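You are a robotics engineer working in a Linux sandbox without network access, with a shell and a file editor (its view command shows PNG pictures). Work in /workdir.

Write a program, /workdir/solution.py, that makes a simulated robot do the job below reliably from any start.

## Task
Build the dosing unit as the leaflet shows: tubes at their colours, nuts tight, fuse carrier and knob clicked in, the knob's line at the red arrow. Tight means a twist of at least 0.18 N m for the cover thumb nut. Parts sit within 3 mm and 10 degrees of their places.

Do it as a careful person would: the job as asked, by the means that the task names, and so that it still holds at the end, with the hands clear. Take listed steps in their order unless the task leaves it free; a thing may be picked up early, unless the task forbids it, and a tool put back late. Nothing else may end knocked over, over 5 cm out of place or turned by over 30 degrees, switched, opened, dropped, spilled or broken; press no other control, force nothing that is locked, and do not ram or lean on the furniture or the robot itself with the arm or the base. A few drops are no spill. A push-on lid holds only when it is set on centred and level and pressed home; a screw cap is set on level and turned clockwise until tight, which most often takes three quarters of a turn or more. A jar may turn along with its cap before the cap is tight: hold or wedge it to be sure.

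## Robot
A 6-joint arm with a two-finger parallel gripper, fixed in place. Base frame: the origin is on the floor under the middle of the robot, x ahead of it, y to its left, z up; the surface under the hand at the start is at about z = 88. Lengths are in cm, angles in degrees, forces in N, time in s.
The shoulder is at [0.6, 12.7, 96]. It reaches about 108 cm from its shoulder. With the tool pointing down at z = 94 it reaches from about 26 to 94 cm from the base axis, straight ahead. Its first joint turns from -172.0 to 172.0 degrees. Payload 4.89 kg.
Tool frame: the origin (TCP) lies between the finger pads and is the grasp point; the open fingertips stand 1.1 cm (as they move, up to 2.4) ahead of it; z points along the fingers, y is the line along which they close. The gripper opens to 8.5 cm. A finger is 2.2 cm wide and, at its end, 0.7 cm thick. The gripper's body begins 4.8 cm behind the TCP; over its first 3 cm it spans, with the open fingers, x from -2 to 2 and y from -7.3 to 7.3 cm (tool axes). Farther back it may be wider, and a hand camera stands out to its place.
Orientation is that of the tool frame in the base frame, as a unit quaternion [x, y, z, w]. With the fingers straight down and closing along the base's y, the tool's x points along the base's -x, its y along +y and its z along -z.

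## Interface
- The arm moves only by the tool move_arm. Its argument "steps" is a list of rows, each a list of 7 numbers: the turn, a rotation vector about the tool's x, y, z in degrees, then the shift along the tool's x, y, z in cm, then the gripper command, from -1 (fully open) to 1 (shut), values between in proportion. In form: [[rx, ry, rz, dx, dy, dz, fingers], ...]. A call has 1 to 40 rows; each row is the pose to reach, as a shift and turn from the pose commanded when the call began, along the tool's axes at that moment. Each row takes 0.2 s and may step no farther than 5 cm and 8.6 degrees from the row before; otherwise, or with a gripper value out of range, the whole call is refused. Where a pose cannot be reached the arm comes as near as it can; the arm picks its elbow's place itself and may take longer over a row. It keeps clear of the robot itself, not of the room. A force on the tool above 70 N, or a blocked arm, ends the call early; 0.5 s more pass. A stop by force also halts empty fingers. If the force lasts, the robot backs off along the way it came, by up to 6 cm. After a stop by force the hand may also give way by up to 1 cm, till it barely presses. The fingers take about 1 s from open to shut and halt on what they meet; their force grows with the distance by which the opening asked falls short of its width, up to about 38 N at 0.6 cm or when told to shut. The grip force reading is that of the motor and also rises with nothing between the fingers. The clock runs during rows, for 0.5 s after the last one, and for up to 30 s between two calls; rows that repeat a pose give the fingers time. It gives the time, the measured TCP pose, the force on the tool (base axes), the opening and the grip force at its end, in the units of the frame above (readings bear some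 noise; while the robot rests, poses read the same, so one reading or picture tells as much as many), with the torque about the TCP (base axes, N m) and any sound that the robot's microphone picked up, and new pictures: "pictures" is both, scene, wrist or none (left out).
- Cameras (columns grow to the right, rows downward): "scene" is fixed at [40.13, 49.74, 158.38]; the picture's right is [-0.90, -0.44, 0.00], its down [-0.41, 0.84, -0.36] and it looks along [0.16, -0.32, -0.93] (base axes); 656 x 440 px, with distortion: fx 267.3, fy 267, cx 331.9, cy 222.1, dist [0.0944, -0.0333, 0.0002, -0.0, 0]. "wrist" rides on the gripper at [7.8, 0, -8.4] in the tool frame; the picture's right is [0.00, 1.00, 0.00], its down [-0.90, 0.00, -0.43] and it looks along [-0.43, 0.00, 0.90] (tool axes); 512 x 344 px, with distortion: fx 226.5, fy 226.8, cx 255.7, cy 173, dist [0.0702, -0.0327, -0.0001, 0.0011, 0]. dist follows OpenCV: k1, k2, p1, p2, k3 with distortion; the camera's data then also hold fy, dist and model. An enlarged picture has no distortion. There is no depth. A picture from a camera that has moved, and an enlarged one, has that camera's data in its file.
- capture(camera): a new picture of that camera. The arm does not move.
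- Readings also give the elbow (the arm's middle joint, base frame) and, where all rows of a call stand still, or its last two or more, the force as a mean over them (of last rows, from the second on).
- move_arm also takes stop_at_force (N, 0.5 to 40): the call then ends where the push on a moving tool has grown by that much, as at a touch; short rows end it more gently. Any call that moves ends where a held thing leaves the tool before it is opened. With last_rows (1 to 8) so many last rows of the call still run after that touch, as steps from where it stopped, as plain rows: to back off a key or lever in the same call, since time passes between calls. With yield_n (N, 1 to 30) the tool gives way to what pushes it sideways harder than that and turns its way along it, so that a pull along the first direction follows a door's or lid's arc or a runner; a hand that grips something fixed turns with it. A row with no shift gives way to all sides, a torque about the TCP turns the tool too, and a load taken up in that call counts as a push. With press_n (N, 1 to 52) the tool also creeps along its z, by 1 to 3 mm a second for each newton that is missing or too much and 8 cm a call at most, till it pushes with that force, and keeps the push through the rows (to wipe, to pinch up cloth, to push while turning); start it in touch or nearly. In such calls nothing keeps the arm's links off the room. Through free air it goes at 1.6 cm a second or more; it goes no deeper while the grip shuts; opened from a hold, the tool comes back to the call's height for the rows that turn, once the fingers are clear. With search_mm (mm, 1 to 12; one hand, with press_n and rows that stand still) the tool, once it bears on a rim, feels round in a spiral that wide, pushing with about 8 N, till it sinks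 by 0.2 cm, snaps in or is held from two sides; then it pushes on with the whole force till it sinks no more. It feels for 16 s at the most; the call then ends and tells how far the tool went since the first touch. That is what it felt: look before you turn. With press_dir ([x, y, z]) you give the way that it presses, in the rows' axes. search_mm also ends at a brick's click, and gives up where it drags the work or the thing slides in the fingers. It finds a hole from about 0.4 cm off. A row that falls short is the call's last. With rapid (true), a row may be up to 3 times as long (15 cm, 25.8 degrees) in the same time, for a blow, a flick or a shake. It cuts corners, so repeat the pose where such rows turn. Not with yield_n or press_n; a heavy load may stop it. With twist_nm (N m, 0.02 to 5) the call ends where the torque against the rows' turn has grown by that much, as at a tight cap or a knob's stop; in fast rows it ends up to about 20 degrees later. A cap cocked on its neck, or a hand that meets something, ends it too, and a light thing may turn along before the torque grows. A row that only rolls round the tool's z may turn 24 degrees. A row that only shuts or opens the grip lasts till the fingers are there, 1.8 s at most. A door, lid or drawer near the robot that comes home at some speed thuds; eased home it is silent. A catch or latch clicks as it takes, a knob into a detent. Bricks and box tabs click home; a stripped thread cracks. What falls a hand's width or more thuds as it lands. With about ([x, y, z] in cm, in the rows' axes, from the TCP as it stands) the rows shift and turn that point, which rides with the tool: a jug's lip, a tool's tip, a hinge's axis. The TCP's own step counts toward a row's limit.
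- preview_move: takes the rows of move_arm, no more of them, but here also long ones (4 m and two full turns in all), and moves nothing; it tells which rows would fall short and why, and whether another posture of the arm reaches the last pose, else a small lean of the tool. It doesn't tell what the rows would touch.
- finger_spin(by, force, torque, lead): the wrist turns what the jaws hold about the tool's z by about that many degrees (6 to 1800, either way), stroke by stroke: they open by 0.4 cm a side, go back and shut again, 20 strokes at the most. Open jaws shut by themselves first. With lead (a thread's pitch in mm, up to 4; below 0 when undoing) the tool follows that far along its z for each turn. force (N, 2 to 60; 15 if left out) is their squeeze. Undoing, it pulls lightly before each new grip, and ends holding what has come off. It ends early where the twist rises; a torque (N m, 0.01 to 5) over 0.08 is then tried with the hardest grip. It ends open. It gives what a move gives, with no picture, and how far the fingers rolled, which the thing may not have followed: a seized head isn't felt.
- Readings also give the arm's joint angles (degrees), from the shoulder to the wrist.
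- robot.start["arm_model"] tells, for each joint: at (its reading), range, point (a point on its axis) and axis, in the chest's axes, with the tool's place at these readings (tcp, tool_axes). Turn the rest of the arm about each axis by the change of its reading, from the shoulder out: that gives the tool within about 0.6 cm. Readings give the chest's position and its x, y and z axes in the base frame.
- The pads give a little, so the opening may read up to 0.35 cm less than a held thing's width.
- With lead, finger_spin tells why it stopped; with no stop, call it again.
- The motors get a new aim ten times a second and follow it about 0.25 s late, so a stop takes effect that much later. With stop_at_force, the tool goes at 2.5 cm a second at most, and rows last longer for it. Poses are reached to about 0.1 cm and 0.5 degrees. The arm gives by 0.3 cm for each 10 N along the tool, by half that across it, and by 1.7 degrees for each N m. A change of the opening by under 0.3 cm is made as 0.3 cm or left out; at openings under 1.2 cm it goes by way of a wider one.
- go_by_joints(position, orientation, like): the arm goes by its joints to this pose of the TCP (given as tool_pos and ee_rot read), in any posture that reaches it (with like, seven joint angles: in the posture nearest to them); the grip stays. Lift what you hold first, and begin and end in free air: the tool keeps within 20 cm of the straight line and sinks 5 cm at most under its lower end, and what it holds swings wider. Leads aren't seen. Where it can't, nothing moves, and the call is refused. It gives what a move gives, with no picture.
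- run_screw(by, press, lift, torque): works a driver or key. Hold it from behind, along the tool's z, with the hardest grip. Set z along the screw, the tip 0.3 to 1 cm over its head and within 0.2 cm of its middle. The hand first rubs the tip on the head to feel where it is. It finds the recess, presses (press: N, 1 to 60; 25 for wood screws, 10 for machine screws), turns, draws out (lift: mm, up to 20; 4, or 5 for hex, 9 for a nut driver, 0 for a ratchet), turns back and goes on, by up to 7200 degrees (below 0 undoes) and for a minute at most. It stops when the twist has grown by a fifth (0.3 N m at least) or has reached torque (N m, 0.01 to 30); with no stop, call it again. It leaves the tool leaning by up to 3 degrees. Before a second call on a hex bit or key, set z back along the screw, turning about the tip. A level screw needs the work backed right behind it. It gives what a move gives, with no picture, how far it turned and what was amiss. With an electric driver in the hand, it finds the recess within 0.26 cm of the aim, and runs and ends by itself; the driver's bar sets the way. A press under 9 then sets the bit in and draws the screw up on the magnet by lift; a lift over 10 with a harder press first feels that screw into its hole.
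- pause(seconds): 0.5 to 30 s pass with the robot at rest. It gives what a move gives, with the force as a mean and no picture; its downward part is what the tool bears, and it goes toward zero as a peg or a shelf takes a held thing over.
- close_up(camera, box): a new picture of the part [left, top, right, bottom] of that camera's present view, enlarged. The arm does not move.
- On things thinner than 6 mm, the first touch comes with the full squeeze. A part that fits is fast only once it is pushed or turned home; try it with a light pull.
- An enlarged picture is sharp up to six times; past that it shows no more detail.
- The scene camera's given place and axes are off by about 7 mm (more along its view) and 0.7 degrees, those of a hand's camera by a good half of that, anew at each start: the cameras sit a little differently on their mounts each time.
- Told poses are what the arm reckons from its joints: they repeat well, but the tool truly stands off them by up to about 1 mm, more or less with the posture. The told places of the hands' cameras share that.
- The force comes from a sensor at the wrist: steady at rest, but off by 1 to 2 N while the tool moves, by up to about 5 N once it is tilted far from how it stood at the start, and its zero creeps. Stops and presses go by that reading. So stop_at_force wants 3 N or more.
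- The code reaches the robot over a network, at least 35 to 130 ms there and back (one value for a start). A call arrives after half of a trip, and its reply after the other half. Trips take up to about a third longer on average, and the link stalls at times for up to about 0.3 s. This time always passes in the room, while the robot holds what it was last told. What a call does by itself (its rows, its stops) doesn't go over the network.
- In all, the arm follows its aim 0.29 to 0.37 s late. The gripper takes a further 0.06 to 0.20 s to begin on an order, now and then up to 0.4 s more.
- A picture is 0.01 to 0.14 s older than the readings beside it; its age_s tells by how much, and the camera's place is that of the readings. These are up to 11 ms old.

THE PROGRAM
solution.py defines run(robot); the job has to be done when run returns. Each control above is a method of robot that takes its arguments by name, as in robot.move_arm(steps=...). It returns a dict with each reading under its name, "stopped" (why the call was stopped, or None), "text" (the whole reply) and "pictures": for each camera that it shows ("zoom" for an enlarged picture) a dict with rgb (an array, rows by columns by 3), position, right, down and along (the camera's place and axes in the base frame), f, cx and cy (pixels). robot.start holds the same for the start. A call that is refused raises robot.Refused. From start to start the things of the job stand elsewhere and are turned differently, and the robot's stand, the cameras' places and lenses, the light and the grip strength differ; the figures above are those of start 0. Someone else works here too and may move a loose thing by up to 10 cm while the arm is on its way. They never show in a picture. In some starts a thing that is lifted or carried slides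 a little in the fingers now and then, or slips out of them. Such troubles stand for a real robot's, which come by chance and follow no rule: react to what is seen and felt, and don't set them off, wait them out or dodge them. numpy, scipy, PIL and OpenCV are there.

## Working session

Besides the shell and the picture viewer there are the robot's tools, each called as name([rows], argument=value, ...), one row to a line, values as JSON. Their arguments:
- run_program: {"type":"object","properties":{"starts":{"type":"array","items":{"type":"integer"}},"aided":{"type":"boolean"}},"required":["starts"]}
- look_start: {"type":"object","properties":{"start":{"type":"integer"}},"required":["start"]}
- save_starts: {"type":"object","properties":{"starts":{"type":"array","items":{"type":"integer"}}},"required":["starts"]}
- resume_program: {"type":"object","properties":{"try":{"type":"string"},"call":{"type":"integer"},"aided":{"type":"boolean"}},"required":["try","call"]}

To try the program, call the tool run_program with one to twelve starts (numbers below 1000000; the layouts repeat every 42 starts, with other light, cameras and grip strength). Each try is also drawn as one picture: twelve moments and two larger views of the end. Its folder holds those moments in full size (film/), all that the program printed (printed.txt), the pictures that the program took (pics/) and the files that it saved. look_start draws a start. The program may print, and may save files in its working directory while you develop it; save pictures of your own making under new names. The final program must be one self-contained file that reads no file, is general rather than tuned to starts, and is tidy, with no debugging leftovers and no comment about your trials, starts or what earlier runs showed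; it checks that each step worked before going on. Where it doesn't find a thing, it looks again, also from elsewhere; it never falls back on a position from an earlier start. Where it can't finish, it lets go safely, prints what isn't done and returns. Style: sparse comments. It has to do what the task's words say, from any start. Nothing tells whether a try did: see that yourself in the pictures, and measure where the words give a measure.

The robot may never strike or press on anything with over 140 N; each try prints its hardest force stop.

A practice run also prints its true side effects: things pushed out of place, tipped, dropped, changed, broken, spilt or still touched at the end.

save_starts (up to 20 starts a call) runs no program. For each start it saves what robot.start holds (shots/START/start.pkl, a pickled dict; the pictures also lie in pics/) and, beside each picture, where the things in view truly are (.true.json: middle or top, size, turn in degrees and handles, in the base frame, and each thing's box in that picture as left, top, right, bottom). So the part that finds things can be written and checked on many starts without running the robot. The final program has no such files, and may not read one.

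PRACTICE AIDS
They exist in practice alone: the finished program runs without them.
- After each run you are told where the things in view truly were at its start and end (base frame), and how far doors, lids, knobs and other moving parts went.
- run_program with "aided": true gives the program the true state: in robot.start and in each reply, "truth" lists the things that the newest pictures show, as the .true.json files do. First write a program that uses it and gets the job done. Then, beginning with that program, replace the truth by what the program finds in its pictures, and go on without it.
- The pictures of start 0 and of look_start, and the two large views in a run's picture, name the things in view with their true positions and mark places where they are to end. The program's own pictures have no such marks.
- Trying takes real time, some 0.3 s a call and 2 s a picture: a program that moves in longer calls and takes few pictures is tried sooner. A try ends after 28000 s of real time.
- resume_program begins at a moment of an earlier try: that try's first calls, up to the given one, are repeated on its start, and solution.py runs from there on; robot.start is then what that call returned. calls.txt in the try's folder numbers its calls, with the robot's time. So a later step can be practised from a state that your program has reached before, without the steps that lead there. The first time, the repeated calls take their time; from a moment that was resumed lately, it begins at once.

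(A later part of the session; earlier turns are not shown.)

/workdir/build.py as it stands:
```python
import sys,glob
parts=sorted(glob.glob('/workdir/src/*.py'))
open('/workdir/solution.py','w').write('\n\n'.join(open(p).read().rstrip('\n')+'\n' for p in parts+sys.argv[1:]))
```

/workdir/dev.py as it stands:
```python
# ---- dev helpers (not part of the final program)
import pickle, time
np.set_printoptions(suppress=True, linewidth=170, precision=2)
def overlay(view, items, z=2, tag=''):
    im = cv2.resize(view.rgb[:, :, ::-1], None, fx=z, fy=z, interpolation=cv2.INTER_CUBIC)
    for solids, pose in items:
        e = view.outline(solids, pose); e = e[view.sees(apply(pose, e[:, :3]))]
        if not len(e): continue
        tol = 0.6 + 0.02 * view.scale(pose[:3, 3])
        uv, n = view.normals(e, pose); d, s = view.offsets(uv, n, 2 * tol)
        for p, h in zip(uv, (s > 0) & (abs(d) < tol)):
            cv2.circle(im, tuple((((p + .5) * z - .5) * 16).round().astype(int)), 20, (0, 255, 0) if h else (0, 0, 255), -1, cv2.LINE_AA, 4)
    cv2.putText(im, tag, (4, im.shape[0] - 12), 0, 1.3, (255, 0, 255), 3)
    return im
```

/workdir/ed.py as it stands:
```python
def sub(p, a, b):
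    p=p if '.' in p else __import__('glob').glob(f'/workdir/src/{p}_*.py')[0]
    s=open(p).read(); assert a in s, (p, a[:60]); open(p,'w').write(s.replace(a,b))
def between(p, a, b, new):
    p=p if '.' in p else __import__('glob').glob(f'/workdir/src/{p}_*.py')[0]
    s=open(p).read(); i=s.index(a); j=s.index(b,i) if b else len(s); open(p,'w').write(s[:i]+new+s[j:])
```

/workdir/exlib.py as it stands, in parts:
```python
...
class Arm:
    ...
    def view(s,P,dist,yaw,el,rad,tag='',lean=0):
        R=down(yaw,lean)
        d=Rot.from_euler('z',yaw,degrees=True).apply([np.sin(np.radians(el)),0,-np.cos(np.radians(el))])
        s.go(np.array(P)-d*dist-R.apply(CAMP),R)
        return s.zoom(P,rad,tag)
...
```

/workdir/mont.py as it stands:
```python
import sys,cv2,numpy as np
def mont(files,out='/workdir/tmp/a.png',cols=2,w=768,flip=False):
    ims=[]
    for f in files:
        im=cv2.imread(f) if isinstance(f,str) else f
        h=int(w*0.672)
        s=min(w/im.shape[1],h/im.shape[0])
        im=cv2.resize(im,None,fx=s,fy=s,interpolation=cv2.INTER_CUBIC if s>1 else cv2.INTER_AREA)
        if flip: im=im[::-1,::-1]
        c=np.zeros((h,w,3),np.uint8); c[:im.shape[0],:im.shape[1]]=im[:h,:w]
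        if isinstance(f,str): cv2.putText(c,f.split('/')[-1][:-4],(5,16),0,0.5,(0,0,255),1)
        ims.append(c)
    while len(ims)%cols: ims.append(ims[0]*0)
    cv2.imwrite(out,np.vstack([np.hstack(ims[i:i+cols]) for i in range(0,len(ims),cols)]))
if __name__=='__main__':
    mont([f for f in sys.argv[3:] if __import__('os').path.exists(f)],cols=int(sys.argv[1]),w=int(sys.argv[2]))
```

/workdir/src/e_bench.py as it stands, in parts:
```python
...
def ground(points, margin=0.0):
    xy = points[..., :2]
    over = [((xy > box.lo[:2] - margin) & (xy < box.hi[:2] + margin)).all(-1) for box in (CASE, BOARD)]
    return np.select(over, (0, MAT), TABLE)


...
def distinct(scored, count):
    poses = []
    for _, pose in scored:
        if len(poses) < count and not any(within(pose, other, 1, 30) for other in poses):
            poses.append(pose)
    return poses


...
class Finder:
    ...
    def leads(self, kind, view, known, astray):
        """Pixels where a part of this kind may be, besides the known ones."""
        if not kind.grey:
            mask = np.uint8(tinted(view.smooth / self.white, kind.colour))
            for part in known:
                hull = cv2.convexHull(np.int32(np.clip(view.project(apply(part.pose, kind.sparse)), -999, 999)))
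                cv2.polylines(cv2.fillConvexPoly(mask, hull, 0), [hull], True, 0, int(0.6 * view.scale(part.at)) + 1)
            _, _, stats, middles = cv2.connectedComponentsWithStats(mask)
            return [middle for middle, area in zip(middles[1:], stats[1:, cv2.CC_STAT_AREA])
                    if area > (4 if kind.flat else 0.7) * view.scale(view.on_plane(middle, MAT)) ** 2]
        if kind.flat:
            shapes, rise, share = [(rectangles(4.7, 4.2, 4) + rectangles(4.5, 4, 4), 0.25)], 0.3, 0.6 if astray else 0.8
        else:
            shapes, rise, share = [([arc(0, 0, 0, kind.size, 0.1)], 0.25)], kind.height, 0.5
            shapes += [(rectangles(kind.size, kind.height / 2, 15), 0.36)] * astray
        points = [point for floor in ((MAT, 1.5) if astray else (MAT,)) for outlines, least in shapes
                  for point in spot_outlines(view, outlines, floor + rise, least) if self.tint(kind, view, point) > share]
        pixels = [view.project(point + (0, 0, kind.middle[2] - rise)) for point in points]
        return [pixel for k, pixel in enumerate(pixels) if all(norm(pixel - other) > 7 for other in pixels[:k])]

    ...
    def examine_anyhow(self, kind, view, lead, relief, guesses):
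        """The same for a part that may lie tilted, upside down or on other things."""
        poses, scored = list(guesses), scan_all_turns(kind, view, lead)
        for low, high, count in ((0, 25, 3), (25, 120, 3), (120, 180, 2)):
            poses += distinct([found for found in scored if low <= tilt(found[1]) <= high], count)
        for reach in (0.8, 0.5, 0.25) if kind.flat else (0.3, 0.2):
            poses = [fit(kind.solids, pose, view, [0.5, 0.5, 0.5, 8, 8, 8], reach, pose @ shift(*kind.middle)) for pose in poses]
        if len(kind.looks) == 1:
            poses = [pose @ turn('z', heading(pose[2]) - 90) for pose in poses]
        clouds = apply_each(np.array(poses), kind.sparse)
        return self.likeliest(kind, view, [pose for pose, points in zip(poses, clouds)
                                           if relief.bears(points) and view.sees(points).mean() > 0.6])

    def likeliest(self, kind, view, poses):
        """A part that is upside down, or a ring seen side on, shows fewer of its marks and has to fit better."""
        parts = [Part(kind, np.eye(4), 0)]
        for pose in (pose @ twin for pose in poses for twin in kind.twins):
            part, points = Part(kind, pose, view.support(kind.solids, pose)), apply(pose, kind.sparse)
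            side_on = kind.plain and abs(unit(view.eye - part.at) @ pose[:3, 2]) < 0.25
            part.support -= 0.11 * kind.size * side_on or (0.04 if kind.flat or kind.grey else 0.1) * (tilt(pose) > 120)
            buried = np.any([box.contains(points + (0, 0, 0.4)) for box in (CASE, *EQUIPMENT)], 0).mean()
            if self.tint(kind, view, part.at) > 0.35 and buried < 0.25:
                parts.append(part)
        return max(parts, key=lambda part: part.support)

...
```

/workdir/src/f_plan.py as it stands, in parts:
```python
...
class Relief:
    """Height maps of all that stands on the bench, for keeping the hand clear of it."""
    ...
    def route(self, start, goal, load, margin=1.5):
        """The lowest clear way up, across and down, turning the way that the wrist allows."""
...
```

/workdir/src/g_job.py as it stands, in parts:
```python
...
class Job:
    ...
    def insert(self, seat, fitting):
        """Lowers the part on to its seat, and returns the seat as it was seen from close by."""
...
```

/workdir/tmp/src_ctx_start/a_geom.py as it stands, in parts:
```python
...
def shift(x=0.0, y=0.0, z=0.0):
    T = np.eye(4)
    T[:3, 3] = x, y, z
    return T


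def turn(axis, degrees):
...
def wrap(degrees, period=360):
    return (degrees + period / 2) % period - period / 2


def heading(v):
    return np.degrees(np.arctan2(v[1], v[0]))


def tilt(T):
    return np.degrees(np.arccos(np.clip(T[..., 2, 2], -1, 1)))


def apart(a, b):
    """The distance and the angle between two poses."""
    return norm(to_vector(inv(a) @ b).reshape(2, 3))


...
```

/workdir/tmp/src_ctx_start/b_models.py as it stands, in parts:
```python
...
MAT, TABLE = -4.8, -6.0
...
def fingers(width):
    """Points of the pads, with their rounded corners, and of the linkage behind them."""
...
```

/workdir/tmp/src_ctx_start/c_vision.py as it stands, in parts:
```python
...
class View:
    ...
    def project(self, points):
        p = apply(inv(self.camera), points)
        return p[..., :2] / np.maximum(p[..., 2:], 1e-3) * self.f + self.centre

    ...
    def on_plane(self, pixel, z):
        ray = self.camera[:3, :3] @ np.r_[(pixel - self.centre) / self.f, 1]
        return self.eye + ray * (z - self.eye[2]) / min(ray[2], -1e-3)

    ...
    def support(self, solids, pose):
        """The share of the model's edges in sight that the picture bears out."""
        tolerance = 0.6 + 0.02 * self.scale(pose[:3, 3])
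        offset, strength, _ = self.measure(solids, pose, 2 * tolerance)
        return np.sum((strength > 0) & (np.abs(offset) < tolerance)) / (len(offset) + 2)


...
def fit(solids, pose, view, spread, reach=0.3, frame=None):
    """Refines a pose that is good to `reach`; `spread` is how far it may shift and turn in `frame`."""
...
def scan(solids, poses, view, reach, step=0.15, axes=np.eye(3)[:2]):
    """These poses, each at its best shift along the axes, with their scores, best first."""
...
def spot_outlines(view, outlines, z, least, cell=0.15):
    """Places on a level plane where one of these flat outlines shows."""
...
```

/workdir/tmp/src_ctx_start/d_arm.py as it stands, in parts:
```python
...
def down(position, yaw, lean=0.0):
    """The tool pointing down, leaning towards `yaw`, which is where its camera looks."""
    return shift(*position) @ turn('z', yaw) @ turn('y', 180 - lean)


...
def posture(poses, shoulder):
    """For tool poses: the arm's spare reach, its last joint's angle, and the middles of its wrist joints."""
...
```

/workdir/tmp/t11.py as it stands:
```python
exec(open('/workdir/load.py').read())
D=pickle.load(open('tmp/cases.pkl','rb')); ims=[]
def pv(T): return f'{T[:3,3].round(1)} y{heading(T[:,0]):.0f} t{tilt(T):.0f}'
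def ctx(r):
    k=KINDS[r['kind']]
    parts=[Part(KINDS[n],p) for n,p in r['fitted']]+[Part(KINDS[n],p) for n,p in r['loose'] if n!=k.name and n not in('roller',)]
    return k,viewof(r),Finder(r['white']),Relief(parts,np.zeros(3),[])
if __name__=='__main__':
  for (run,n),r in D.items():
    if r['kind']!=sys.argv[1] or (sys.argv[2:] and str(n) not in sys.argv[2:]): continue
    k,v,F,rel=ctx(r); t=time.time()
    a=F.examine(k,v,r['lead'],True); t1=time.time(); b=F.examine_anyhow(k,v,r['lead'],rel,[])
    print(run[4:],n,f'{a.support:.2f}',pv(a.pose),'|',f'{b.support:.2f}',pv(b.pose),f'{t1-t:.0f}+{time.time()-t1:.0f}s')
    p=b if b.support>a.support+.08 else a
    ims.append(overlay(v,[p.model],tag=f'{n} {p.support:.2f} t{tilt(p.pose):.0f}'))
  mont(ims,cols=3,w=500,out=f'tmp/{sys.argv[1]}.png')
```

```bash
cd /workdir && cat > tmp/e1.py <<'EOF'
import sys; sys.path.insert(0,'.')
from ed import *
sub('e',"part.support -= 0.11 * kind.size * side_on or (0.04 if kind.flat or kind.grey else 0.1) * (tilt(pose) > 120)",
'''if side_on:
                part.support -= 0.11 * kind.size
            elif tilt(pose) > 120:
                part.support -= 0.04 if kind.flat or kind.name == 'nut' else 0.1''')
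EOF
python3 tmp/e1.py && export OMP_NUM_THREADS=1 OPENBLAS_NUM_THREADS=1 && (python3 tmp/t11.py cover > tmp/o1.txt 2>&1 & python3 tmp/t11.py nut > tmp/o2.txt 2>&1; wait; cat tmp/o1.txt tmp/o2.txt); cat tmp/t12.py tmp/grab.py
```

```text
start27 343 0.46 [ -6.4 -24.9  -3.5] y108 t0 | 0.86 [ -6.5 -25.   -3.6] y108 t18 3+5s
start27 396 0.85 [ -8.5 -25.7  -4.9] y109 t1 | 0.85 [ -8.5 -25.7  -4.9] y109 t0 2+5s
start27 408 0.33 [ -7.9 -22.5  -3.9] y-0 t7 | 0.36 [ -7.6 -22.3  -3.3] y-88 t21 2+4s
start27 409 0.21 [16.2 20.4 -3.1] y-180 t179 | 0.20 [13.8 20.9 -4.6] y13 t166 2+4s
start27 410 0.36 [ -1.2 -14.3   2.2] y17 t179 | 0.47 [ -0.1 -18.   -0.9] y-65 t47 2+3s
start27 419 0.40 [  0.1 -10.9   0.9] y-88 t12 | 0.27 [  0.3 -10.5   1.8] y91 t177 2+4s
start21 373 0.66 [-23.1   4.2  -4.6] y90 t169 | 0.67 [-23.1   4.2  -4.6] y90 t169 2+4s
start21 375 0.64 [-12.6 -40.7  -5. ] y-149 t10 | 0.68 [-12.6 -40.7  -5. ] y-149 t10 2+5s
start21 390 0.56 [-23.    3.9  -5. ] y90 t10 | 0.47 [-23.7   6.   -5.9] y3 t7 2+4s
start21 404 0.82 [-24.8  27.   -5.9] y-23 t1 | 0.82 [-24.8  27.   -5.9] y-23 t1 2+4s
start8 110 0.80 [ 20.  -34.5  -5.1] y104 t12 | 0.57 [ 19.8 -34.5  -5. ] y104 t11 4+4s
start8 112 0.76 [ 20.  -34.5  -5. ] y104 t12 | 0.76 [ 20.  -34.5  -5. ] y104 t12 4+4s
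start12 348 0.85 [-18.2 -13.4  -5.9] y-75 t1 | 0.85 [-18.2 -13.4  -5.9] y-75 t1 2+4s
start27 995 0.87 [  5.2 -28.1  -3.4] y7 t180 | 0.87 [  5.2 -28.1  -3.5] y127 t179 0+2s
start27 1003 0.13 [ -2.5 -16.1   0. ] y-10 t0 | 0.00 [0. 0. 0.] y0 t0 0+2s
start27 1011 0.83 [  5.2 -28.1  -3.4] y7 t180 | 0.81 [  5.2 -28.1  -3.5] y-153 t180 0+2s
start27 1021 0.80 [  5.2 -28.   -3.4] y7 t180 | 0.77 [  5.2 -28.1  -3.5] y-53 t180 0+2s
start27 1027 0.85 [  5.2 -28.1  -3.4] y7 t180 | 0.86 [  5.2 -28.1  -3.5] y107 t180 0+2s
start27 1039 0.88 [  5.2 -28.1  -3.4] y7 t180 | 0.89 [  5.2 -28.1  -3.4] y7 t180 0+2s
start27 1049 0.76 [  5.2 -28.1  -3.4] y-173 t180 | 0.79 [  5.3 -28.1  -3.5] y-173 t180 0+2s
start27 1053 0.16 [ 16.7 -43.9  -6. ] y9 t0 | 0.05 [ 18.  -43.8  -4.3] y-20 t137 0+1s
start27 1055 0.91 [  9.8 -22.8  -4.8] y-3 t0 | 0.91 [  9.8 -22.8  -4.8] y177 t0 0+2s
start12 423 0.89 [  5.7 -21.8  -3.4] y-6 t180 | 0.89 [  5.7 -21.8  -3.4] y114 t179 0+2s
start12 424 0.00 [0. 0. 0.] y0 t0 | 0.00 [0. 0. 0.] y0 t0 0+2s
start12 425 0.00 [0. 0. 0.] y0 t0 | 0.00 [0. 0. 0.] y0 t0 0+1s
start12 426 0.14 [-3.9 -3.3  0. ] y-1 t0 | 0.18 [-2.9 -4.3  2.7] y-28 t22 0+1s
start12 443 0.20 [ 20.6 -10.2  -6. ] y-8 t0 | 0.38 [ 18.7 -10.7  -3.4] y170 t59 0+2s
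start12 462 0.18 [ -3.2 -15.7   0. ] y5 t0 | 0.00 [0. 0. 0.] y0 t0 0+1s
start12 465 0.00 [0. 0. 0.] y0 t0 | 0.21 [ 17.9 -56.7   2.6] y-38 t114 0+1s
start12 511 0.09 [ 16.3 -43.8  -6. ] y-7 t0 | 0.13 [ 16.9 -43.8  -5.3] y164 t54 0+1s
exec(open('/workdir/tmp/t11.py').read().split("if __name__")[0])
C={410:[(97,79),(345,2),(421,264),(209,305)],419:[(38,50),(272,-28),(329,236),(136,272)]}
for n,c in C.items():
    r=D['021_start27',n]; k,v,F,rel=ctx(r)
    K=np.array([[v.f,0,v.centre[0]],[0,v.f,v.centre[1]],[0,0,1]])
    ok,rv,tv=cv2.solvePnP(np.array([(-4,-4.2,.3),(-4,4.2,.3),(5.4,4.2,.3),(5.4,-4.2,.3)]),np.array(c)*512/560.,K,None,flags=cv2.SOLVEPNP_IPPE)
    P=v.camera@from_vector(np.r_[tv[:,0],np.degrees(rv[:,0])])
    for re in (.5,.25): P=fit(k.solids,P,v,[.5,.5,.5,8,8,8],re)
    p=Part(k,P); print(n,pv(P),v.support(k.solids,P),'lead',r['lead'],'at',p.at,'scale',norm(r['lead']-v.eye)/norm(p.at-v.eye),'off',norm(v.project(p.at)-v.project(r['lead']))/v.scale(r['lead']),'bears',rel.bears(apply(P,k.sparse)),'tint',F.tint(k,v,p.at))
    S=scan_all_turns(k,v,r['lead'])
    print([(i,round(s,2),apart(q,P).round(1)) for i,(s,q) in enumerate(S) if within(q,P,2.5,25)][:4],[round(s,2) for s,q in S[:8]],len(S))
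    print('scan true',scan(k.solids,[P],v,.3,.3)[0][0])
    ims.append(overlay(v,[p.model])); f=edge_field(v.smooth,.15*v.scale(p.at)); ims.append(cv2.cvtColor(np.uint8(norm(f)*255),cv2.COLOR_GRAY2BGR)); f=edge_field(v.smooth,1.); ims.append(cv2.cvtColor(np.uint8(norm(f)*255),cv2.COLOR_GRAY2BGR))
mont(ims,cols=3,w=560)
exec(open('/workdir/load.py').read())
import os
D=pickle.load(open('tmp/cases.pkl','rb')) if os.path.exists('tmp/cases.pkl') else {}
for a in sys.argv[1:]:
    run,ns=a.split(':'); ns=[int(n) for n in ns.split(',')]
    for r in records(run):
        if r['tag'].startswith('ex_') and r['n'] in ns: D[run,r['n']]=r
        if r['n']>max(ns): break
pickle.dump(D,open('tmp/cases.pkl','wb')); print(len(D))
```

View /workdir/tmp/cover.png

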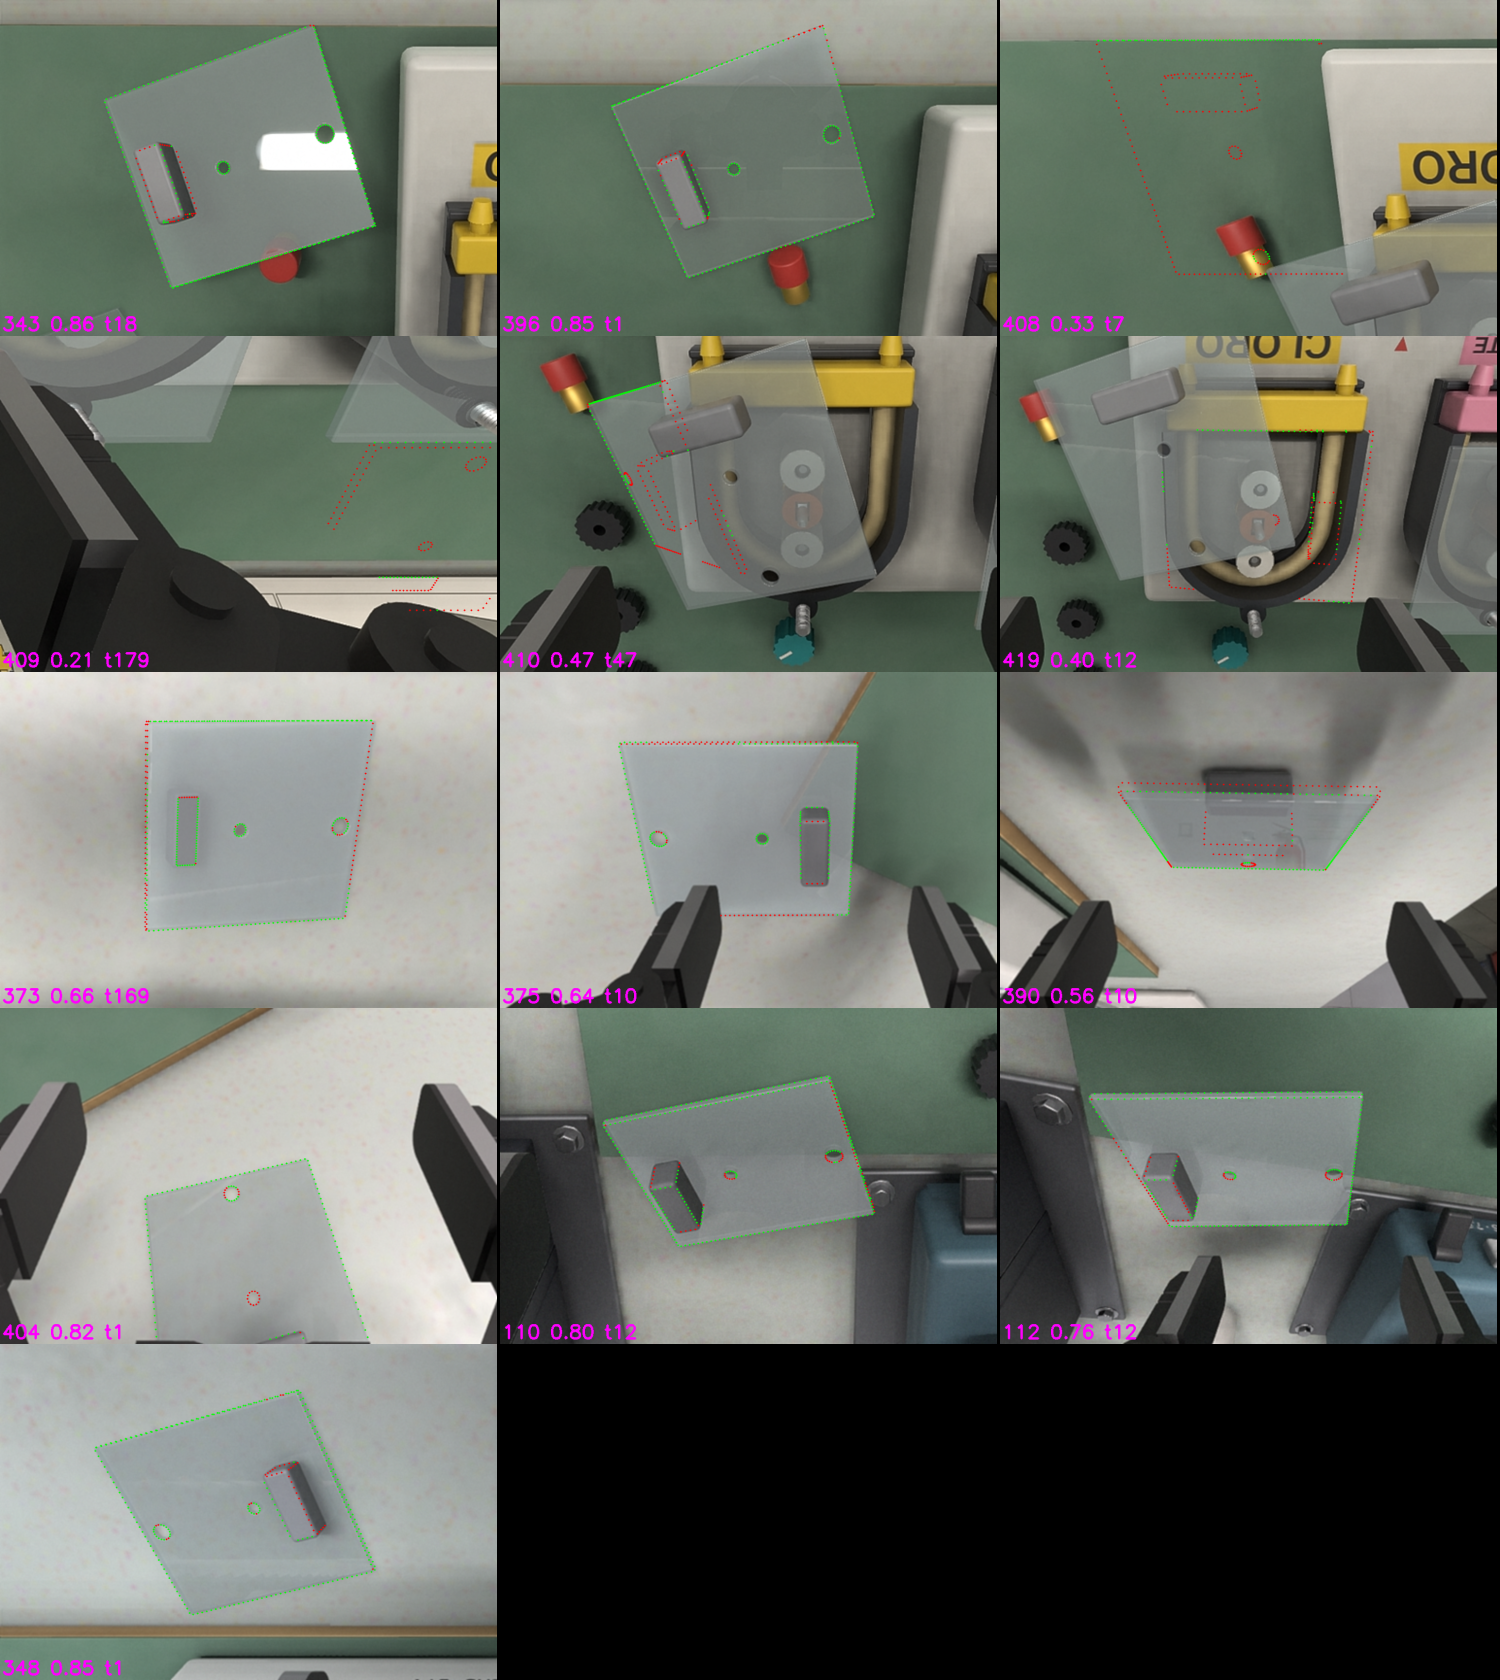

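```bash
cd /workdir && cat > tmp/t12.py <<'EOF'
exec(open('/workdir/tmp/t11.py').read().split("if __name__")[0])
for n in (410,419):
    r=D['021_start27',n]; k,v,F,rel=ctx(r)
    for z in (2.6,2.9,3.2):
      for reach,step in ((4,.3),(4,.2),(4,.12)):
        t=time.time(); at=v.on_plane(v.project(r['lead']),z+.3)
        S=scan(k.solids,[shift(*at[:2],z)@turn('z',y)@k.upright for y in k.looks],v,reach,step)
        out=[]
        for P in distinct(S,4):
            for re in (.5,.25): P=fit(k.solids,P,v,[.5,.5,.5,8,8,8],re)
            out.append(f'{v.support(k.solids,P):.2f} {pv(P)}')
        print(n,z,step,f'{S[0][0]:.2f}',out[:3],f'{time.time()-t:.0f}s')
EOF
export OMP_NUM_THREADS=1 OPENBLAS_NUM_THREADS=1; python3 tmp/t12.py
```

```text
410 2.6 0.3 0.42 ['0.75 [ -2.  -14.4   2.8] y17 t9', '0.59 [ -0.6 -14.    2.9] y-163 t9', '0.42 [ -0.6 -11.8   2.3] y180 t5'] 2s
410 2.6 0.2 0.44 ['0.76 [ -2.  -14.4   2.8] y17 t9', '0.59 [ -0.6 -14.    2.9] y-163 t9', '0.39 [ -1.9 -12.4   2.7] y-0 t3'] 3s
410 2.6 0.12 0.46 ['0.76 [ -2.  -14.4   2.8] y17 t9', '0.42 [ -0.6 -12.4   2.6] y180 t1', '0.59 [ -0.6 -14.    2.9] y-163 t9'] 6s
410 2.9 0.3 0.41 ['0.76 [ -2.  -14.4   2.8] y17 t9', '0.45 [ -0.8 -14.    3.5] y-163 t8', '0.37 [ -1.9 -12.4   2.7] y-0 t3'] 2s
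410 2.9 0.2 0.43 ['0.78 [ -2.  -14.4   2.8] y17 t8', '0.32 [ -2.  -12.2   3.1] y-0 t2', '0.33 [ -0.7 -12.3   3. ] y179 t4'] 3s
410 2.9 0.12 0.42 ['0.79 [ -1.9 -14.4   2.8] y17 t8', '0.58 [ -0.6 -14.    2.9] y-163 t9', '0.39 [ -1.9 -12.4   2.7] y-0 t3'] 6s
410 3.2 0.3 0.34 ['0.32 [ -2.  -12.2   3.2] y0 t0', '0.77 [ -2.  -14.4   2.8] y17 t9', '0.27 [-2.1 -9.6  3.6] y-91 t2'] 2s
410 3.2 0.2 0.36 ['0.78 [ -2.  -14.4   2.8] y17 t8', '0.44 [ -0.8 -14.    3.6] y-163 t8', '0.34 [ -1.6 -12.3   3.9] y-76 t5'] 3s
410 3.2 0.12 0.35 ['0.65 [ -1.9 -14.4   2.8] y17 t5', '0.44 [ -0.8 -14.    3.6] y-163 t8', '0.34 [ -1.6 -12.3   3.9] y-76 t5'] 6s
419 2.6 0.3 0.37 ['0.36 [-1.8 -9.6  2.6] y-90 t1', '0.44 [ -3.  -11.8   2.3] y-0 t2', '0.49 [ -0.4 -12.8   2.5] y-180 t1'] 2s
419 2.6 0.2 0.38 ['0.83 [ -3.7 -15.8   2.6] y17 t9', '0.47 [ -0.4 -11.7   2.4] y-90 t3', '0.42 [ -3.  -11.8   2.2] y-0 t1'] 2s
419 2.6 0.12 0.36 ['0.83 [ -3.7 -15.8   2.6] y17 t9', '0.39 [ -0.3 -11.6   2.5] y-90 t0', '0.50 [ -0.4 -12.8   2.5] y-180 t1'] 5s
419 2.9 0.3 0.34 ['0.43 [ -0.6 -12.8   2.7] y-179 t4', '0.33 [ -1.9 -12.8   2.5] y0 t2', '0.38 [-1.9 -9.6  2.8] y-91 t3'] 2s
419 2.9 0.2 0.34 ['0.83 [ -3.7 -15.8   2.6] y17 t9', '0.41 [ -3.  -10.3   2.7] y-0 t4', '0.42 [ -1.9 -11.6   3.1] y-90 t5'] 2s
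419 2.9 0.12 0.32 ['0.43 [ -3.  -10.3   2.7] y-0 t4', '0.83 [ -3.7 -15.8   2.6] y17 t9', '0.36 [ -0.5 -12.5   2.8] y-180 t1'] 6s
419 3.2 0.3 0.32 ['0.38 [ -2.1 -10.3   3.1] y-0 t1', '0.39 [ -0.8 -12.7   3.4] y180 t3', '0.26 [-1.7 -9.7  2.8] y-93 t4'] 2s
419 3.2 0.2 0.32 ['0.24 [ -3.3 -10.5   3.4] y0 t1', '0.32 [ -0.7 -12.7   3.3] y179 t4', '0.32 [ -2.  -10.2   3.6] y-90 t5'] 2s
419 3.2 0.12 0.30 ['0.42 [ -3.  -10.3   2.7] y-0 t4', '0.39 [ -0.8 -12.7   3.4] y180 t3', '0.25 [ -1.8 -11.7   3.3] y-82 t1'] 6s
```

```bash
cd /workdir && cat > tmp/e1.py <<'EOF'
import sys; sys.path.insert(0,'.')
from ed import *
sub('e','''        for reach in (0.8, 0.5, 0.25) if kind.flat else (0.3, 0.2):''','''        for rest in (kind.upright, kind.inverted) if kind.flat and ground(lead, 3) == 0 else ():
            on_housing = shift(*view.on_plane(view.project(lead), 2.7))
            poses += distinct(scan(kind.solids, [on_housing @ turn('z', yaw) @ rest for yaw in kind.looks], view, 4, 0.2), 4)
        for reach in (0.8, 0.5, 0.25) if kind.flat else (0.3, 0.2):''')
sub('e','''points = [point for floor in ((MAT, 1.5) if astray else (MAT,)) for outlines, least in shapes
                  for point in spot_outlines(view, outlines, floor + rise, least)''','''points = [point for z in [MAT + rise] + [3] * astray for outlines, least in shapes
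                  for point in spot_outlines(view, outlines, z, least)''')
sub('tmp/t11.py',"b.support>a.support+.08","b.support>a.support+(.02 if k.flat else .08)")
EOF
python3 tmp/e1.py && export OMP_NUM_THREADS=1 OPENBLAS_NUM_THREADS=1 && (python3 tmp/t11.py cover > tmp/o1.txt 2>&1 & python3 tmp/t4.py > tmp/o2.txt 2>&1; wait; cat tmp/o1.txt tmp/o2.txt); cat tmp/t8.py
```

```text
start27 343 0.46 [ -6.4 -24.9  -3.5] y108 t0 | 0.86 [ -6.5 -25.   -3.6] y108 t18 2+4s
start27 396 0.85 [ -8.5 -25.7  -4.9] y109 t1 | 0.85 [ -8.5 -25.7  -4.9] y109 t0 2+4s
start27 408 0.33 [ -7.9 -22.5  -3.9] y-0 t7 | 0.36 [ -7.6 -22.3  -3.3] y-88 t21 2+4s
start27 409 0.21 [16.2 20.4 -3.1] y-180 t179 | 0.20 [13.8 20.9 -4.6] y13 t166 2+3s
start27 410 0.36 [ -1.2 -14.3   2.2] y17 t179 | 0.76 [ -2.  -14.4   2.8] y17 t9 2+9s
start27 419 0.40 [  0.1 -10.9   0.9] y-88 t12 | 0.83 [ -3.7 -15.8   2.6] y17 t9 2+10s
start21 373 0.66 [-23.1   4.2  -4.6] y90 t169 | 0.67 [-23.1   4.2  -4.6] y90 t169 2+4s
start21 375 0.64 [-12.6 -40.7  -5. ] y-149 t10 | 0.68 [-12.6 -40.7  -5. ] y-149 t10 2+4s
start21 390 0.56 [-23.    3.9  -5. ] y90 t10 | 0.47 [-23.7   6.   -5.9] y3 t7 2+4s
start21 404 0.82 [-24.8  27.   -5.9] y-23 t1 | 0.82 [-24.8  27.   -5.9] y-23 t1 2+3s
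start8 110 0.80 [ 20.  -34.5  -5.1] y104 t12 | 0.57 [ 19.8 -34.5  -5. ] y104 t11 4+3s
start8 112 0.76 [ 20.  -34.5  -5. ] y104 t12 | 0.76 [ 20.  -34.5  -5. ] y104 t12 3+3s
start12 348 0.85 [-18.2 -13.4  -5.9] y-75 t1 | 0.85 [-18.2 -13.4  -5.9] y-75 t1 2+4s
2 cover [ 17.  -33.9  -4.5] yaw180 t0 w3 c6.9 y0t10 False 1s
7 cover [ 19.8 -33.2  -4.7] yaw23 t11 w1.2 c5.6 y-67t28 True 0s
8 cover [ 19.7 -33.8  -4.7] yaw104 t11 w1.2 c18.6 y-166t49 False 1s
12 cover [ 19.3 -33.6  -4.6] yaw28 t11 w1.2 c13.6 y118t41 False 1s
13 rotor [ 8.8 14.  -3.4] yaw89 t0 w4.1 c7.0 y-1t10 False 3s
16 rotor [ 8.4 12.4 -3.4] yaw-75 t0 w4.1 c7.4 y15t10 False 2s
17 cover [ 20.  -31.6  -4.6] yaw-16 t11 w3 c7.2 y-16t3 False 1s
20 rotor [ 9.  -8.2 -3.4] yaw-88 t0 w4.1 c6.2 y2t0 False 2s
21 rotor [ 8.9 -2.  -3.4] yaw-112 t0 w4.1 c7.1 y-22t10 False 2s
21 cover [ 16.4 -34.   -4.5] yaw123 t0 w3 c10.3 y-57t30 False 1s
22 cover [ 19.1 -37.7  -4.5] yaw112 t0 w3 c8.1 y-68t10 False 1s
23 cover [ 19.1 -34.2  -4.5] yaw44 t11 w1.2 c4.9 y-46t24 True 0s
24 rotor [ 8.7 -2.3 -3.4] yaw83 t0 w4.1 c7.0 y-7t10 False 2s
25 rotor [ 9.5  2.4 -3.4] yaw-70 t0 w1.6 c4.8 y-70t30 True 0s
26 cover [ 20.1 -35.5  -4.6] yaw58 t11 w1.2 c12.7 y148t36 False 1s
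27 cover [ 20.2 -33.   -4.7] yaw-18 t10 w3 c12.1 y162t35 False 1s
31 cover [ 19.  -33.   -4.5] yaw172 t0 w3 c7.8 y-8t10 False 1s
36 cover [ 20.3 -32.5  -4.7] yaw6 t12 w3 c9.2 y6t18 False 1s
37 rotor [ 8.9 -6.5 -3.4] yaw103 t0 w4.1 c6.2 y13t0 False 2s
41 cover [ 20.4 -34.2  -4.8] yaw-42 t9 w3 c10.5 y-42t24 False 1s
exec(open('/workdir/load.py').read())
n=0;bad=0;tt=0
for run in sys.argv[1:]:
  for r in records(run):
    if not r['tag'].startswith('ex_'): continue
    k=KINDS[r['kind']]; old=float(r['tag'].split()[-1])
    if not k.flat and r['n']%3: continue
    v=viewof(r); F=Finder(r['white']); t=time.time()
    p=F.examine(k,v,r['lead'],False); tt+=time.time()-t; n+=1
    d=norm(p.at-apply(r['pose'],k.middle))
    if (abs(p.support-old)>.06 or d>.15) and max(old,p.support)>.5: bad+=1; print(run,r['n'],k.name,old,round(p.support,2),round(d,2),p.at.round(1),f't{tilt(p.pose):.0f} was t{tilt(r["pose"]):.0f}')
print(n,bad,tt)
```

```bash
cd /workdir && sed -i 's/^SKIP_TURN = .*/SKIP_TURN = False/; s/^DROP_P = .*/DROP_P = 0/; s/^GO_ON = .*/GO_ON = False/; s/^SPECIAL = .*/SPECIAL = lambda job: False/' hooks.py && python3 build.py dev.py hooks.py && python3 -c "import solution" && export OMP_NUM_THREADS=1 OPENBLAS_NUM_THREADS=1 && cat > tmp/t13.py <<'EOF'
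exec(open('/workdir/load.py').read())
R=Relief([],np.array([-68,5,2.]),[])
def desc(T): return f'{T[:3,3].round(0)}y{wrap(heading(T[:,1])-90):.0f}t{180-tilt(T):.0f}r{posture(T,R.shoulder)[1]:.0f}'
for a,b in ((down((-21,0,0),0,60),down((5,10,8),170,0)),(down((0,0,12),0),down((0,0,12),0)),(down((0,0,12),0),down((0,0.1,11),2)),(down((18,-33,2),-166,48),down((-3,-32,-3),100,20)),(down((10,0,2),150),down((0,0,5),-150))):
    P=R.route(a,b,fingers(3)); print(len(P),[desc(p) for p in P[::max(1,len(P)//5)]],apart(P[-1],b).round(2),max([apart(p,q)[1] for p,q in zip(P,P[1:])],default=0))
EOF
python3 tmp/t13.py; df -h /workdir | tail -1
```

```text
33 ['[-21.  -0.   6.]y0t60r-23', '[-17.   2.   6.]y18t50r-48', '[-12.   4.   7.]y54t39r-77', '[-7.  5.  7.]y94t27r-106', '[-2.  7.  7.]y127t15r-136', '[3. 9. 8.]y159t4r-166'] [0. 0.] 5.815159359053461
1 ['[ 0.  0. 12.]y0t0r-15'] [0. 0.] 0
1 ['[ 0.  0. 11.]y2t0r-17'] [0. 0.] 0
46 ['[ -3. -26.   2.]y-166t48r150', '[ -2. -27.   2.]y-125t40r96', '[ -0. -28.   1.]y-60t31r35', '[  1. -30.   1.]y-10t23r-25', '[  1. -32.   0.]y46t19r-85', '[ -3. -32.   0.]y100t20r-145'] [3. 0.] 6.3621740664371496
43 ['[10.  0.  8.]y150t0r-163', '[8. 0. 8.]y99t0r-113', '[6. 0. 8.]y40t0r-54', '[4. 0. 8.]y-18t0r4', '[2. 0. 8.]y-77t0r62', '[0. 0. 8.]y-135t0r120'] [3. 0.] 7.317073170731775
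/dev/vda        252G  5.7G   76G   8% /
```

run_program(starts=[134,138,147,152,153,167,128,139,151,162,148,143])

```text
start 134: the program ran to its end; ended at 369 s after 222 calls; force stops 0; side effects: none; picture: runs/022_start134/film.png
truly, at the start (base frame, cm): pump rotor middle [51.9, 74.4, 90.2], turned -58.0 degrees; pump roller middle [39.8, 42.9, 88.8], turned -102.0 degrees; pump roller middle [61.4, 61.0, 90.0], turned 18.0 degrees; detergent tube cartridge middle [40.2, 84.2, 90.0], turned -135.0 degrees; pump cover middle [63.1, 17.0, 89.5], turned -155.0 degrees; pump rotor middle [59.6, 66.4, 90.2], turned 138.0 degrees; pump roller middle [49.2, 69.3, 90.0], turned -8.0 degrees; pump roller middle [53.0, 63.5, 90.0], turned -30.0 degrees; softener tube cartridge middle [21.5, 58.5, 88.8], turned 37.0 degrees; pump cover middle [83.9, 24.1, 90.0], turned -50.0 degrees; pump rotor middle [69.6, 48.2, 90.2], turned -42.0 degrees; pump roller middle [45.3, 78.1, 90.0], turned 9.0 degrees; pump roller middle [44.9, 70.5, 90.0], turned -55.0 degrees; bleach tube cartridge middle [32.5, 76.4, 90.0], turned -135.0 degrees; pump cover middle [91.8, 39.8, 89.9], turned 59.0 degrees; cover thumb nut middle [73.0, 36.6, 89.9], turned -45.0 degrees
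truly, at the end (base frame, cm): pump rotor middle [54.1, 49.8, 95.1], turned -45.0 degrees; pump roller middle [47.0, 59.4, 95.3], turned -100.0 degrees; pump roller middle [63.7, 42.7, 95.3], turned 25.0 degrees; detergent tube cartridge middle [40.2, 84.2, 90.0], turned -135.0 degrees; pump cover middle [63.1, 17.0, 89.5], turned -155.0 degrees; pump rotor middle [45.7, 58.2, 95.1], turned 135.0 degrees; pump roller middle [44.5, 56.9, 95.3], turned -9.0 degrees; pump roller middle [61.2, 40.2, 95.3], turned -46.0 degrees; softener tube cartridge middle [21.5, 58.5, 88.8], turned 37.0 degrees; pump cover middle [83.9, 24.1, 90.0], turned -50.0 degrees; pump rotor middle [62.4, 41.5, 95.1], turned -46.0 degrees; pump roller middle [55.3, 51.1, 95.3], turned -9.0 degrees; pump roller middle [52.8, 48.6, 95.3], turned -67.0 degrees; bleach tube cartridge middle [32.5, 76.4, 90.0], turned -135.0 degrees; pump cover middle [91.9, 39.8, 89.9], turned 60.0 degrees; cover thumb nut middle [73.0, 36.6, 89.9], turned -45.0 degrees
                                                                                                                                                                                                                                                                                                                                                                                                                                                                                                                                                                                                                                                                                                                                                                                                                                                                                                                                                                                                                                                                                                                                                                                                                                                                                                                                                                                                             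                                                                                                                                                                                                                                                                                                                                                                                                                                                                                                                                                                                                                                                                                                                                                                                                                                                                                                                                                                                                                                                                                                                                    ValueError('max() iterable argument is empty') 9 1

start 138: the program ran to its end; ended at 1051 s after 536 calls; force stops 0; side effects: none; picture: runs/022_start138/film.png
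truly, at the start (base frame, cm): pump rotor middle [61.6, -65.6, 90.2], turned -69.0 degrees; pump roller middle [57.0, -38.2, 90.0], turned 90.0 degrees; pump roller middle [64.7, -41.1, 90.0], turned 74.0 degrees; detergent tube cartridge middle [80.7, -43.8, 90.0], turned 135.0 degrees; pump cover middle [16.2, -71.5, 90.0], turned -179.0 degrees; pump rotor middle [56.6, -62.9, 90.2], turned 174.0 degrees; pump roller middle [62.6, -53.8, 90.0], turned 53.0 degrees; pump roller middle [70.4, -44.7, 90.0], turned 129.0 degrees; softener tube cartridge middle [65.1, -28.2, 90.0], turned 135.0 degrees; pump cover middle [25.6, -83.3, 90.0], turned -45.0 degrees; pump rotor middle [50.5, -72.1, 90.2], turned 51.0 degrees; pump roller middle [69.1, -52.8, 90.0], turned 140.0 degrees; pump roller middle [73.8, -50.6, 90.0], turned -26.0 degrees; bleach tube cartridge middle [72.9, -36.0, 90.0], turned 135.0 degrees; pump cover middle [36.2, -95.0, 90.0], turned -107.0 degrees; cover thumb nut middle [31.3, -77.2, 89.9], turned 100.0 degrees
truly, at the end (base frame, cm): pump rotor middle [46.3, -57.6, 95.1], turned -135.0 degrees; pump roller middle [45.0, -56.3, 95.3], turned 60.0 degrees; detergent tube cartridge middle [53.5, -48.2, 95.6], turned -135.0 degrees; pump cover middle [55.1, -49.8, 97.4], turned -135.0 degrees; pump rotor middle [37.9, -66.0, 95.1], turned 45.0 degrees; pump roller middle [39.1, -67.2, 95.3], turned 67.0 degrees; softener tube cartridge middle [45.1, -56.5, 95.6], turned -135.0 degrees; pump cover middle [46.8, -58.1, 97.4], turned -135.0 degrees; pump rotor middle [54.6, -49.3, 95.1], turned 45.0 degrees; pump roller middle [55.9, -50.6, 95.3], turned 136.0 degrees; pump roller middle [47.5, -58.9, 95.3], turned -40.0 degrees; bleach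 tube cartridge middle [36.8, -64.9, 95.6], turned -136.0 degrees; pump cover middle [38.5, -66.5, 97.4], turned -135.0 degrees; cover thumb nut middle [57.9, -52.5, 97.6], turned 115.0 degrees; cover thumb nut middle [49.5, -60.9, 97.6], turned 176.0 degrees; cover thumb nut middle [41.2, -69.2, 97.6], turned -145.0 degrees
                                                                                                                                                                                                                                                                                                                                                                                                                                                                                                                                                                                                                                                                                                                                                                                                                                                                                                                                                                                                                                                                                                                                                                                                                                                                                                                                                                                                                                                                                                                                                                                                                                                                                                                                                                                                                                                                                                                                                                                                                                                                                                                                                         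                                                                                                                                                                                                                                                                                                                                                                                                                                 DONE 20 2

start 147: the program ran to its end; ended at 1116 s after 562 calls; force stops 0; side effects: none; picture: runs/022_start147/film.png
truly, at the start (base frame, cm): pump rotor middle [69.4, -38.6, 90.2], turned -59.0 degrees; pump roller middle [57.1, -31.5, 90.0], turned 132.0 degrees; pump roller middle [63.1, -35.2, 90.0], turned -135.0 degrees; detergent tube cartridge middle [84.2, -40.3, 90.0], turned 135.0 degrees; pump cover middle [11.4, -73.8, 89.7], turned 76.0 degrees; pump rotor middle [62.7, -62.7, 90.2], turned 180.0 degrees; pump roller middle [70.1, -48.5, 90.0], turned 56.0 degrees; pump roller middle [60.7, -56.0, 90.0], turned -50.0 degrees; softener tube cartridge middle [68.6, -24.7, 90.0], turned 135.0 degrees; pump cover middle [29.1, -79.8, 90.0], turned -45.0 degrees; pump rotor middle [54.7, -61.7, 90.2], turned 113.0 degrees; pump roller middle [75.9, -47.7, 90.0], turned -81.0 degrees; pump roller middle [88.5, -32.9, 88.8], turned -139.0 degrees; bleach tube cartridge middle [76.4, -32.5, 90.0], turned 135.0 degrees; pump cover middle [37.4, -89.6, 90.0], turned -12.0 degrees; cover thumb nut middle [38.0, -73.5, 89.9], turned -151.0 degrees
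truly, at the end (base frame, cm): pump rotor middle [49.8, -54.1, 95.1], turned -135.0 degrees; pump roller middle [42.7, -63.7, 95.3], turned 67.0 degrees; pump roller middle [48.5, -52.8, 95.3], turned -151.0 degrees; detergent tube cartridge middle [57.1, -44.7, 95.6], turned -135.0 degrees; pump cover middle [50.4, -54.6, 97.4], turned -136.0 degrees; pump rotor middle [58.2, -45.8, 95.1], turned -135.0 degrees; pump roller middle [59.4, -47.0, 95.3], turned 55.0 degrees; pump roller middle [51.1, -55.3, 95.3], turned -52.0 degrees; softener tube cartridge middle [48.8, -53.0, 95.6], turned -135.0 degrees; pump cover middle [58.7, -46.3, 97.4], turned -135.0 degrees; pump rotor middle [41.5, -62.4, 95.1], turned 45.0 degrees; pump roller middle [56.9, -44.5, 95.3], turned 142.0 degrees; pump roller middle [40.2, -61.1, 95.3], turned 131.0 degrees; bleach tube cartridge middle [40.4, -61.3, 95.6], turned -135.0 degrees; pump cover middle [42.0, -63.0, 97.4], turned -134.0 degrees; cover thumb nut middle [53.0, -57.3, 97.6], turned -147.0 degrees
                                                                                                                                                                                                                                                                                                                                                                                                                                                                                                                                                                                                                                                                                                                                                                                                                                                                                                                                                                                                                                                                                                                                                                                                                                                                                                                                                                                     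                                                                                                                                                                                                                                                                                                                                                                                                                                                                                                                                                                                                                                                                                                                                                                                                                                                                                                                                                                                                                                                                                                                                                                                                     DONE 20 2

start 152: the program ran to its end; ended at 1109 s after 554 calls; force stops 0; side effects: none; picture: runs/022_start152/film.png
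truly, at the start (base frame, cm): pump rotor middle [82.6, 0.2, 90.2], turned 55.0 degrees; pump roller middle [53.7, 2.7, 88.8], turned 20.0 degrees; pump roller middle [76.5, -3.7, 90.0], turned -88.0 degrees; detergent tube cartridge middle [83.0, 16.1, 90.0], turned -180.0 degrees; pump cover middle [59.9, -58.8, 89.9], turned 64.0 degrees; pump rotor middle [79.1, -16.7, 90.2], turned 3.0 degrees; pump roller middle [78.6, -11.3, 90.0], turned 56.0 degrees; pump roller middle [77.4, -7.7, 90.0], turned -103.0 degrees; softener tube cartridge middle [51.5, 12.2, 88.8], turned -5.0 degrees; pump cover middle [75.3, -53.4, 90.0], turned 105.0 degrees; pump rotor middle [85.0, -25.8, 90.2], turned 61.0 degrees; pump roller middle [75.5, 6.7, 90.0], turned 90.0 degrees; pump roller middle [67.6, 3.9, 90.0], turned 132.0 degrees; bleach tube cartridge middle [72.0, 16.1, 90.0], turned -180.0 degrees; pump cover middle [88.5, -53.5, 89.9], turned -32.0 degrees; cover thumb nut middle [70.5, -41.0, 89.9], turned 22.0 degrees
truly, at the end (base frame, cm): pump rotor middle [68.5, -18.0, 95.1], turned 90.0 degrees; pump roller middle [66.7, -6.2, 95.3], turned 8.0 degrees; pump roller middle [66.7, -29.7, 95.3], turned -89.0 degrees; detergent tube cartridge middle [67.0, -6.2, 95.6], turned -90.0 degrees; pump cover middle [69.2, -18.0, 97.4], turned -90.0 degrees; pump rotor middle [68.5, -29.8, 95.1], turned -90.0 degrees; pump roller middle [70.2, -18.0, 95.3], turned -68.0 degrees; pump roller middle [70.3, -29.7, 95.3], turned -105.0 degrees; softener tube cartridge middle [66.9, -18.0, 95.6], turned -90.0 degrees; pump cover middle [69.1, -6.1, 97.4], turned -90.0 degrees; pump rotor middle [68.5, -6.2, 95.1], turned 89.0 degrees; pump roller middle [70.3, -6.2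, 95.3], turned 73.0 degrees; pump roller middle [66.7, -18.0, 95.3], turned 88.0 degrees; bleach tube cartridge middle [67.0, -29.8, 95.6], turned -90.0 degrees; pump cover middle [69.2, -29.8, 97.4], turned -90.0 degrees; cover thumb nut middle [73.0, -18.0, 97.6], turned 23.0 degrees
                                                                                                                                                                                                                                                                                                                                                                                                                                                                                                                                                                                                                                                                                                                                                                                                                                                                                                                                                                                                                                                                                                                                                                                                                                                                                                                                                                                                                                                                                                                                                                                                                                                                                                                                                                                                                                                                                                                                                                                                                                                                                                                                                                                                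                                                                                                                                                                                                                                                                                                                                                                                          DONE 20 4

start 153: the program ran to its end; ended at 1087 s after 544 calls; force stops 0; side effects: none; picture: runs/022_start153/film.png
truly, at the start (base frame, cm): pump rotor middle [89.0, 4.2, 90.2], turned -68.0 degrees; pump roller middle [58.9, -3.9, 88.8], turned 168.0 degrees; pump roller middle [69.5, 4.8, 90.0], turned -90.0 degrees; detergent tube cartridge middle [88.0, 16.1, 90.0], turned -180.0 degrees; pump cover middle [63.3, -49.8, 90.0], turned 71.0 degrees; pump rotor middle [88.5, -13.5, 90.2], turned 10.0 degrees; pump roller middle [81.7, -0.4, 90.0], turned 180.0 degrees; pump roller middle [90.4, -2.2, 90.0], turned 65.0 degrees; softener tube cartridge middle [56.9, 12.1, 88.8], turned -11.0 degrees; pump cover middle [80.3, -51.5, 90.0], turned -68.0 degrees; pump rotor middle [83.0, -23.7, 90.2], turned 93.0 degrees; pump roller middle [83.6, 2.9, 90.0], turned -15.0 degrees; pump roller middle [82.9, 8.2, 90.0], turned -126.0 degrees; bleach tube cartridge middle [77.0, 16.1, 90.0], turned -180.0 degrees; pump cover middle [93.7, -51.0, 89.8], turned -108.0 degrees; cover thumb nut middle [77.5, -40.8, 89.9], turned -90.0 degrees
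truly, at the end (base frame, cm): pump roller middle [75.2, -29.8, 95.3], turned 96.0 degrees; pump roller middle [71.7, -6.2, 95.3], turned -106.0 degrees; detergent tube cartridge middle [71.9, -6.2, 95.6], turned -90.0 degrees; pump cover middle [74.2, -6.2, 97.4], turned -90.0 degrees; pump rotor middle [73.5, -29.8, 95.1], turned -91.0 degrees; pump roller middle [71.7, -18.0, 95.3], turned 3.0 degrees; softener tube cartridge middle [71.9, -18.0, 95.6], turned -90.0 degrees; pump cover middle [74.2, -18.0, 97.4], turned -90.0 degrees; pump rotor middle [73.5, -6.2, 95.1], turned 90.0 degrees; pump roller middle [75.3, -18.0, 95.3], turned -45.0 degrees; pump roller middle [75.3, -6.2, 95.3], turned -145.0 degrees; bleach tube cartridge middle [72.0, -29.8, 95.6], turned -90.0 degrees; pump cover middle [74.2, -29.8, 97.4], turned -90.0 degrees; cover thumb nut middle [78.1, -18.0, 97.6], turned -78.0 degrees; cover thumb nut middle [78.1, -6.2, 97.6], turned -79.0 degrees; cover thumb nut middle [78.1, -29.8, 97.6], turned -96.0 degrees
                                                                                                                                                                                                                                                                                                                                                                                                                                                                                                                                                                                                                                                                                                                                                                                                                                                                                                                                                                                                                                                                                                                                                                                                                                                                                                                                                                                           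                                                                                                                                                                                                                                                                                                                                                                                                                                                                                                                                                                                                                                                                                                                                                                                                                                                                                                                                                                                                                                                                                                                                                                                               DONE 20 2

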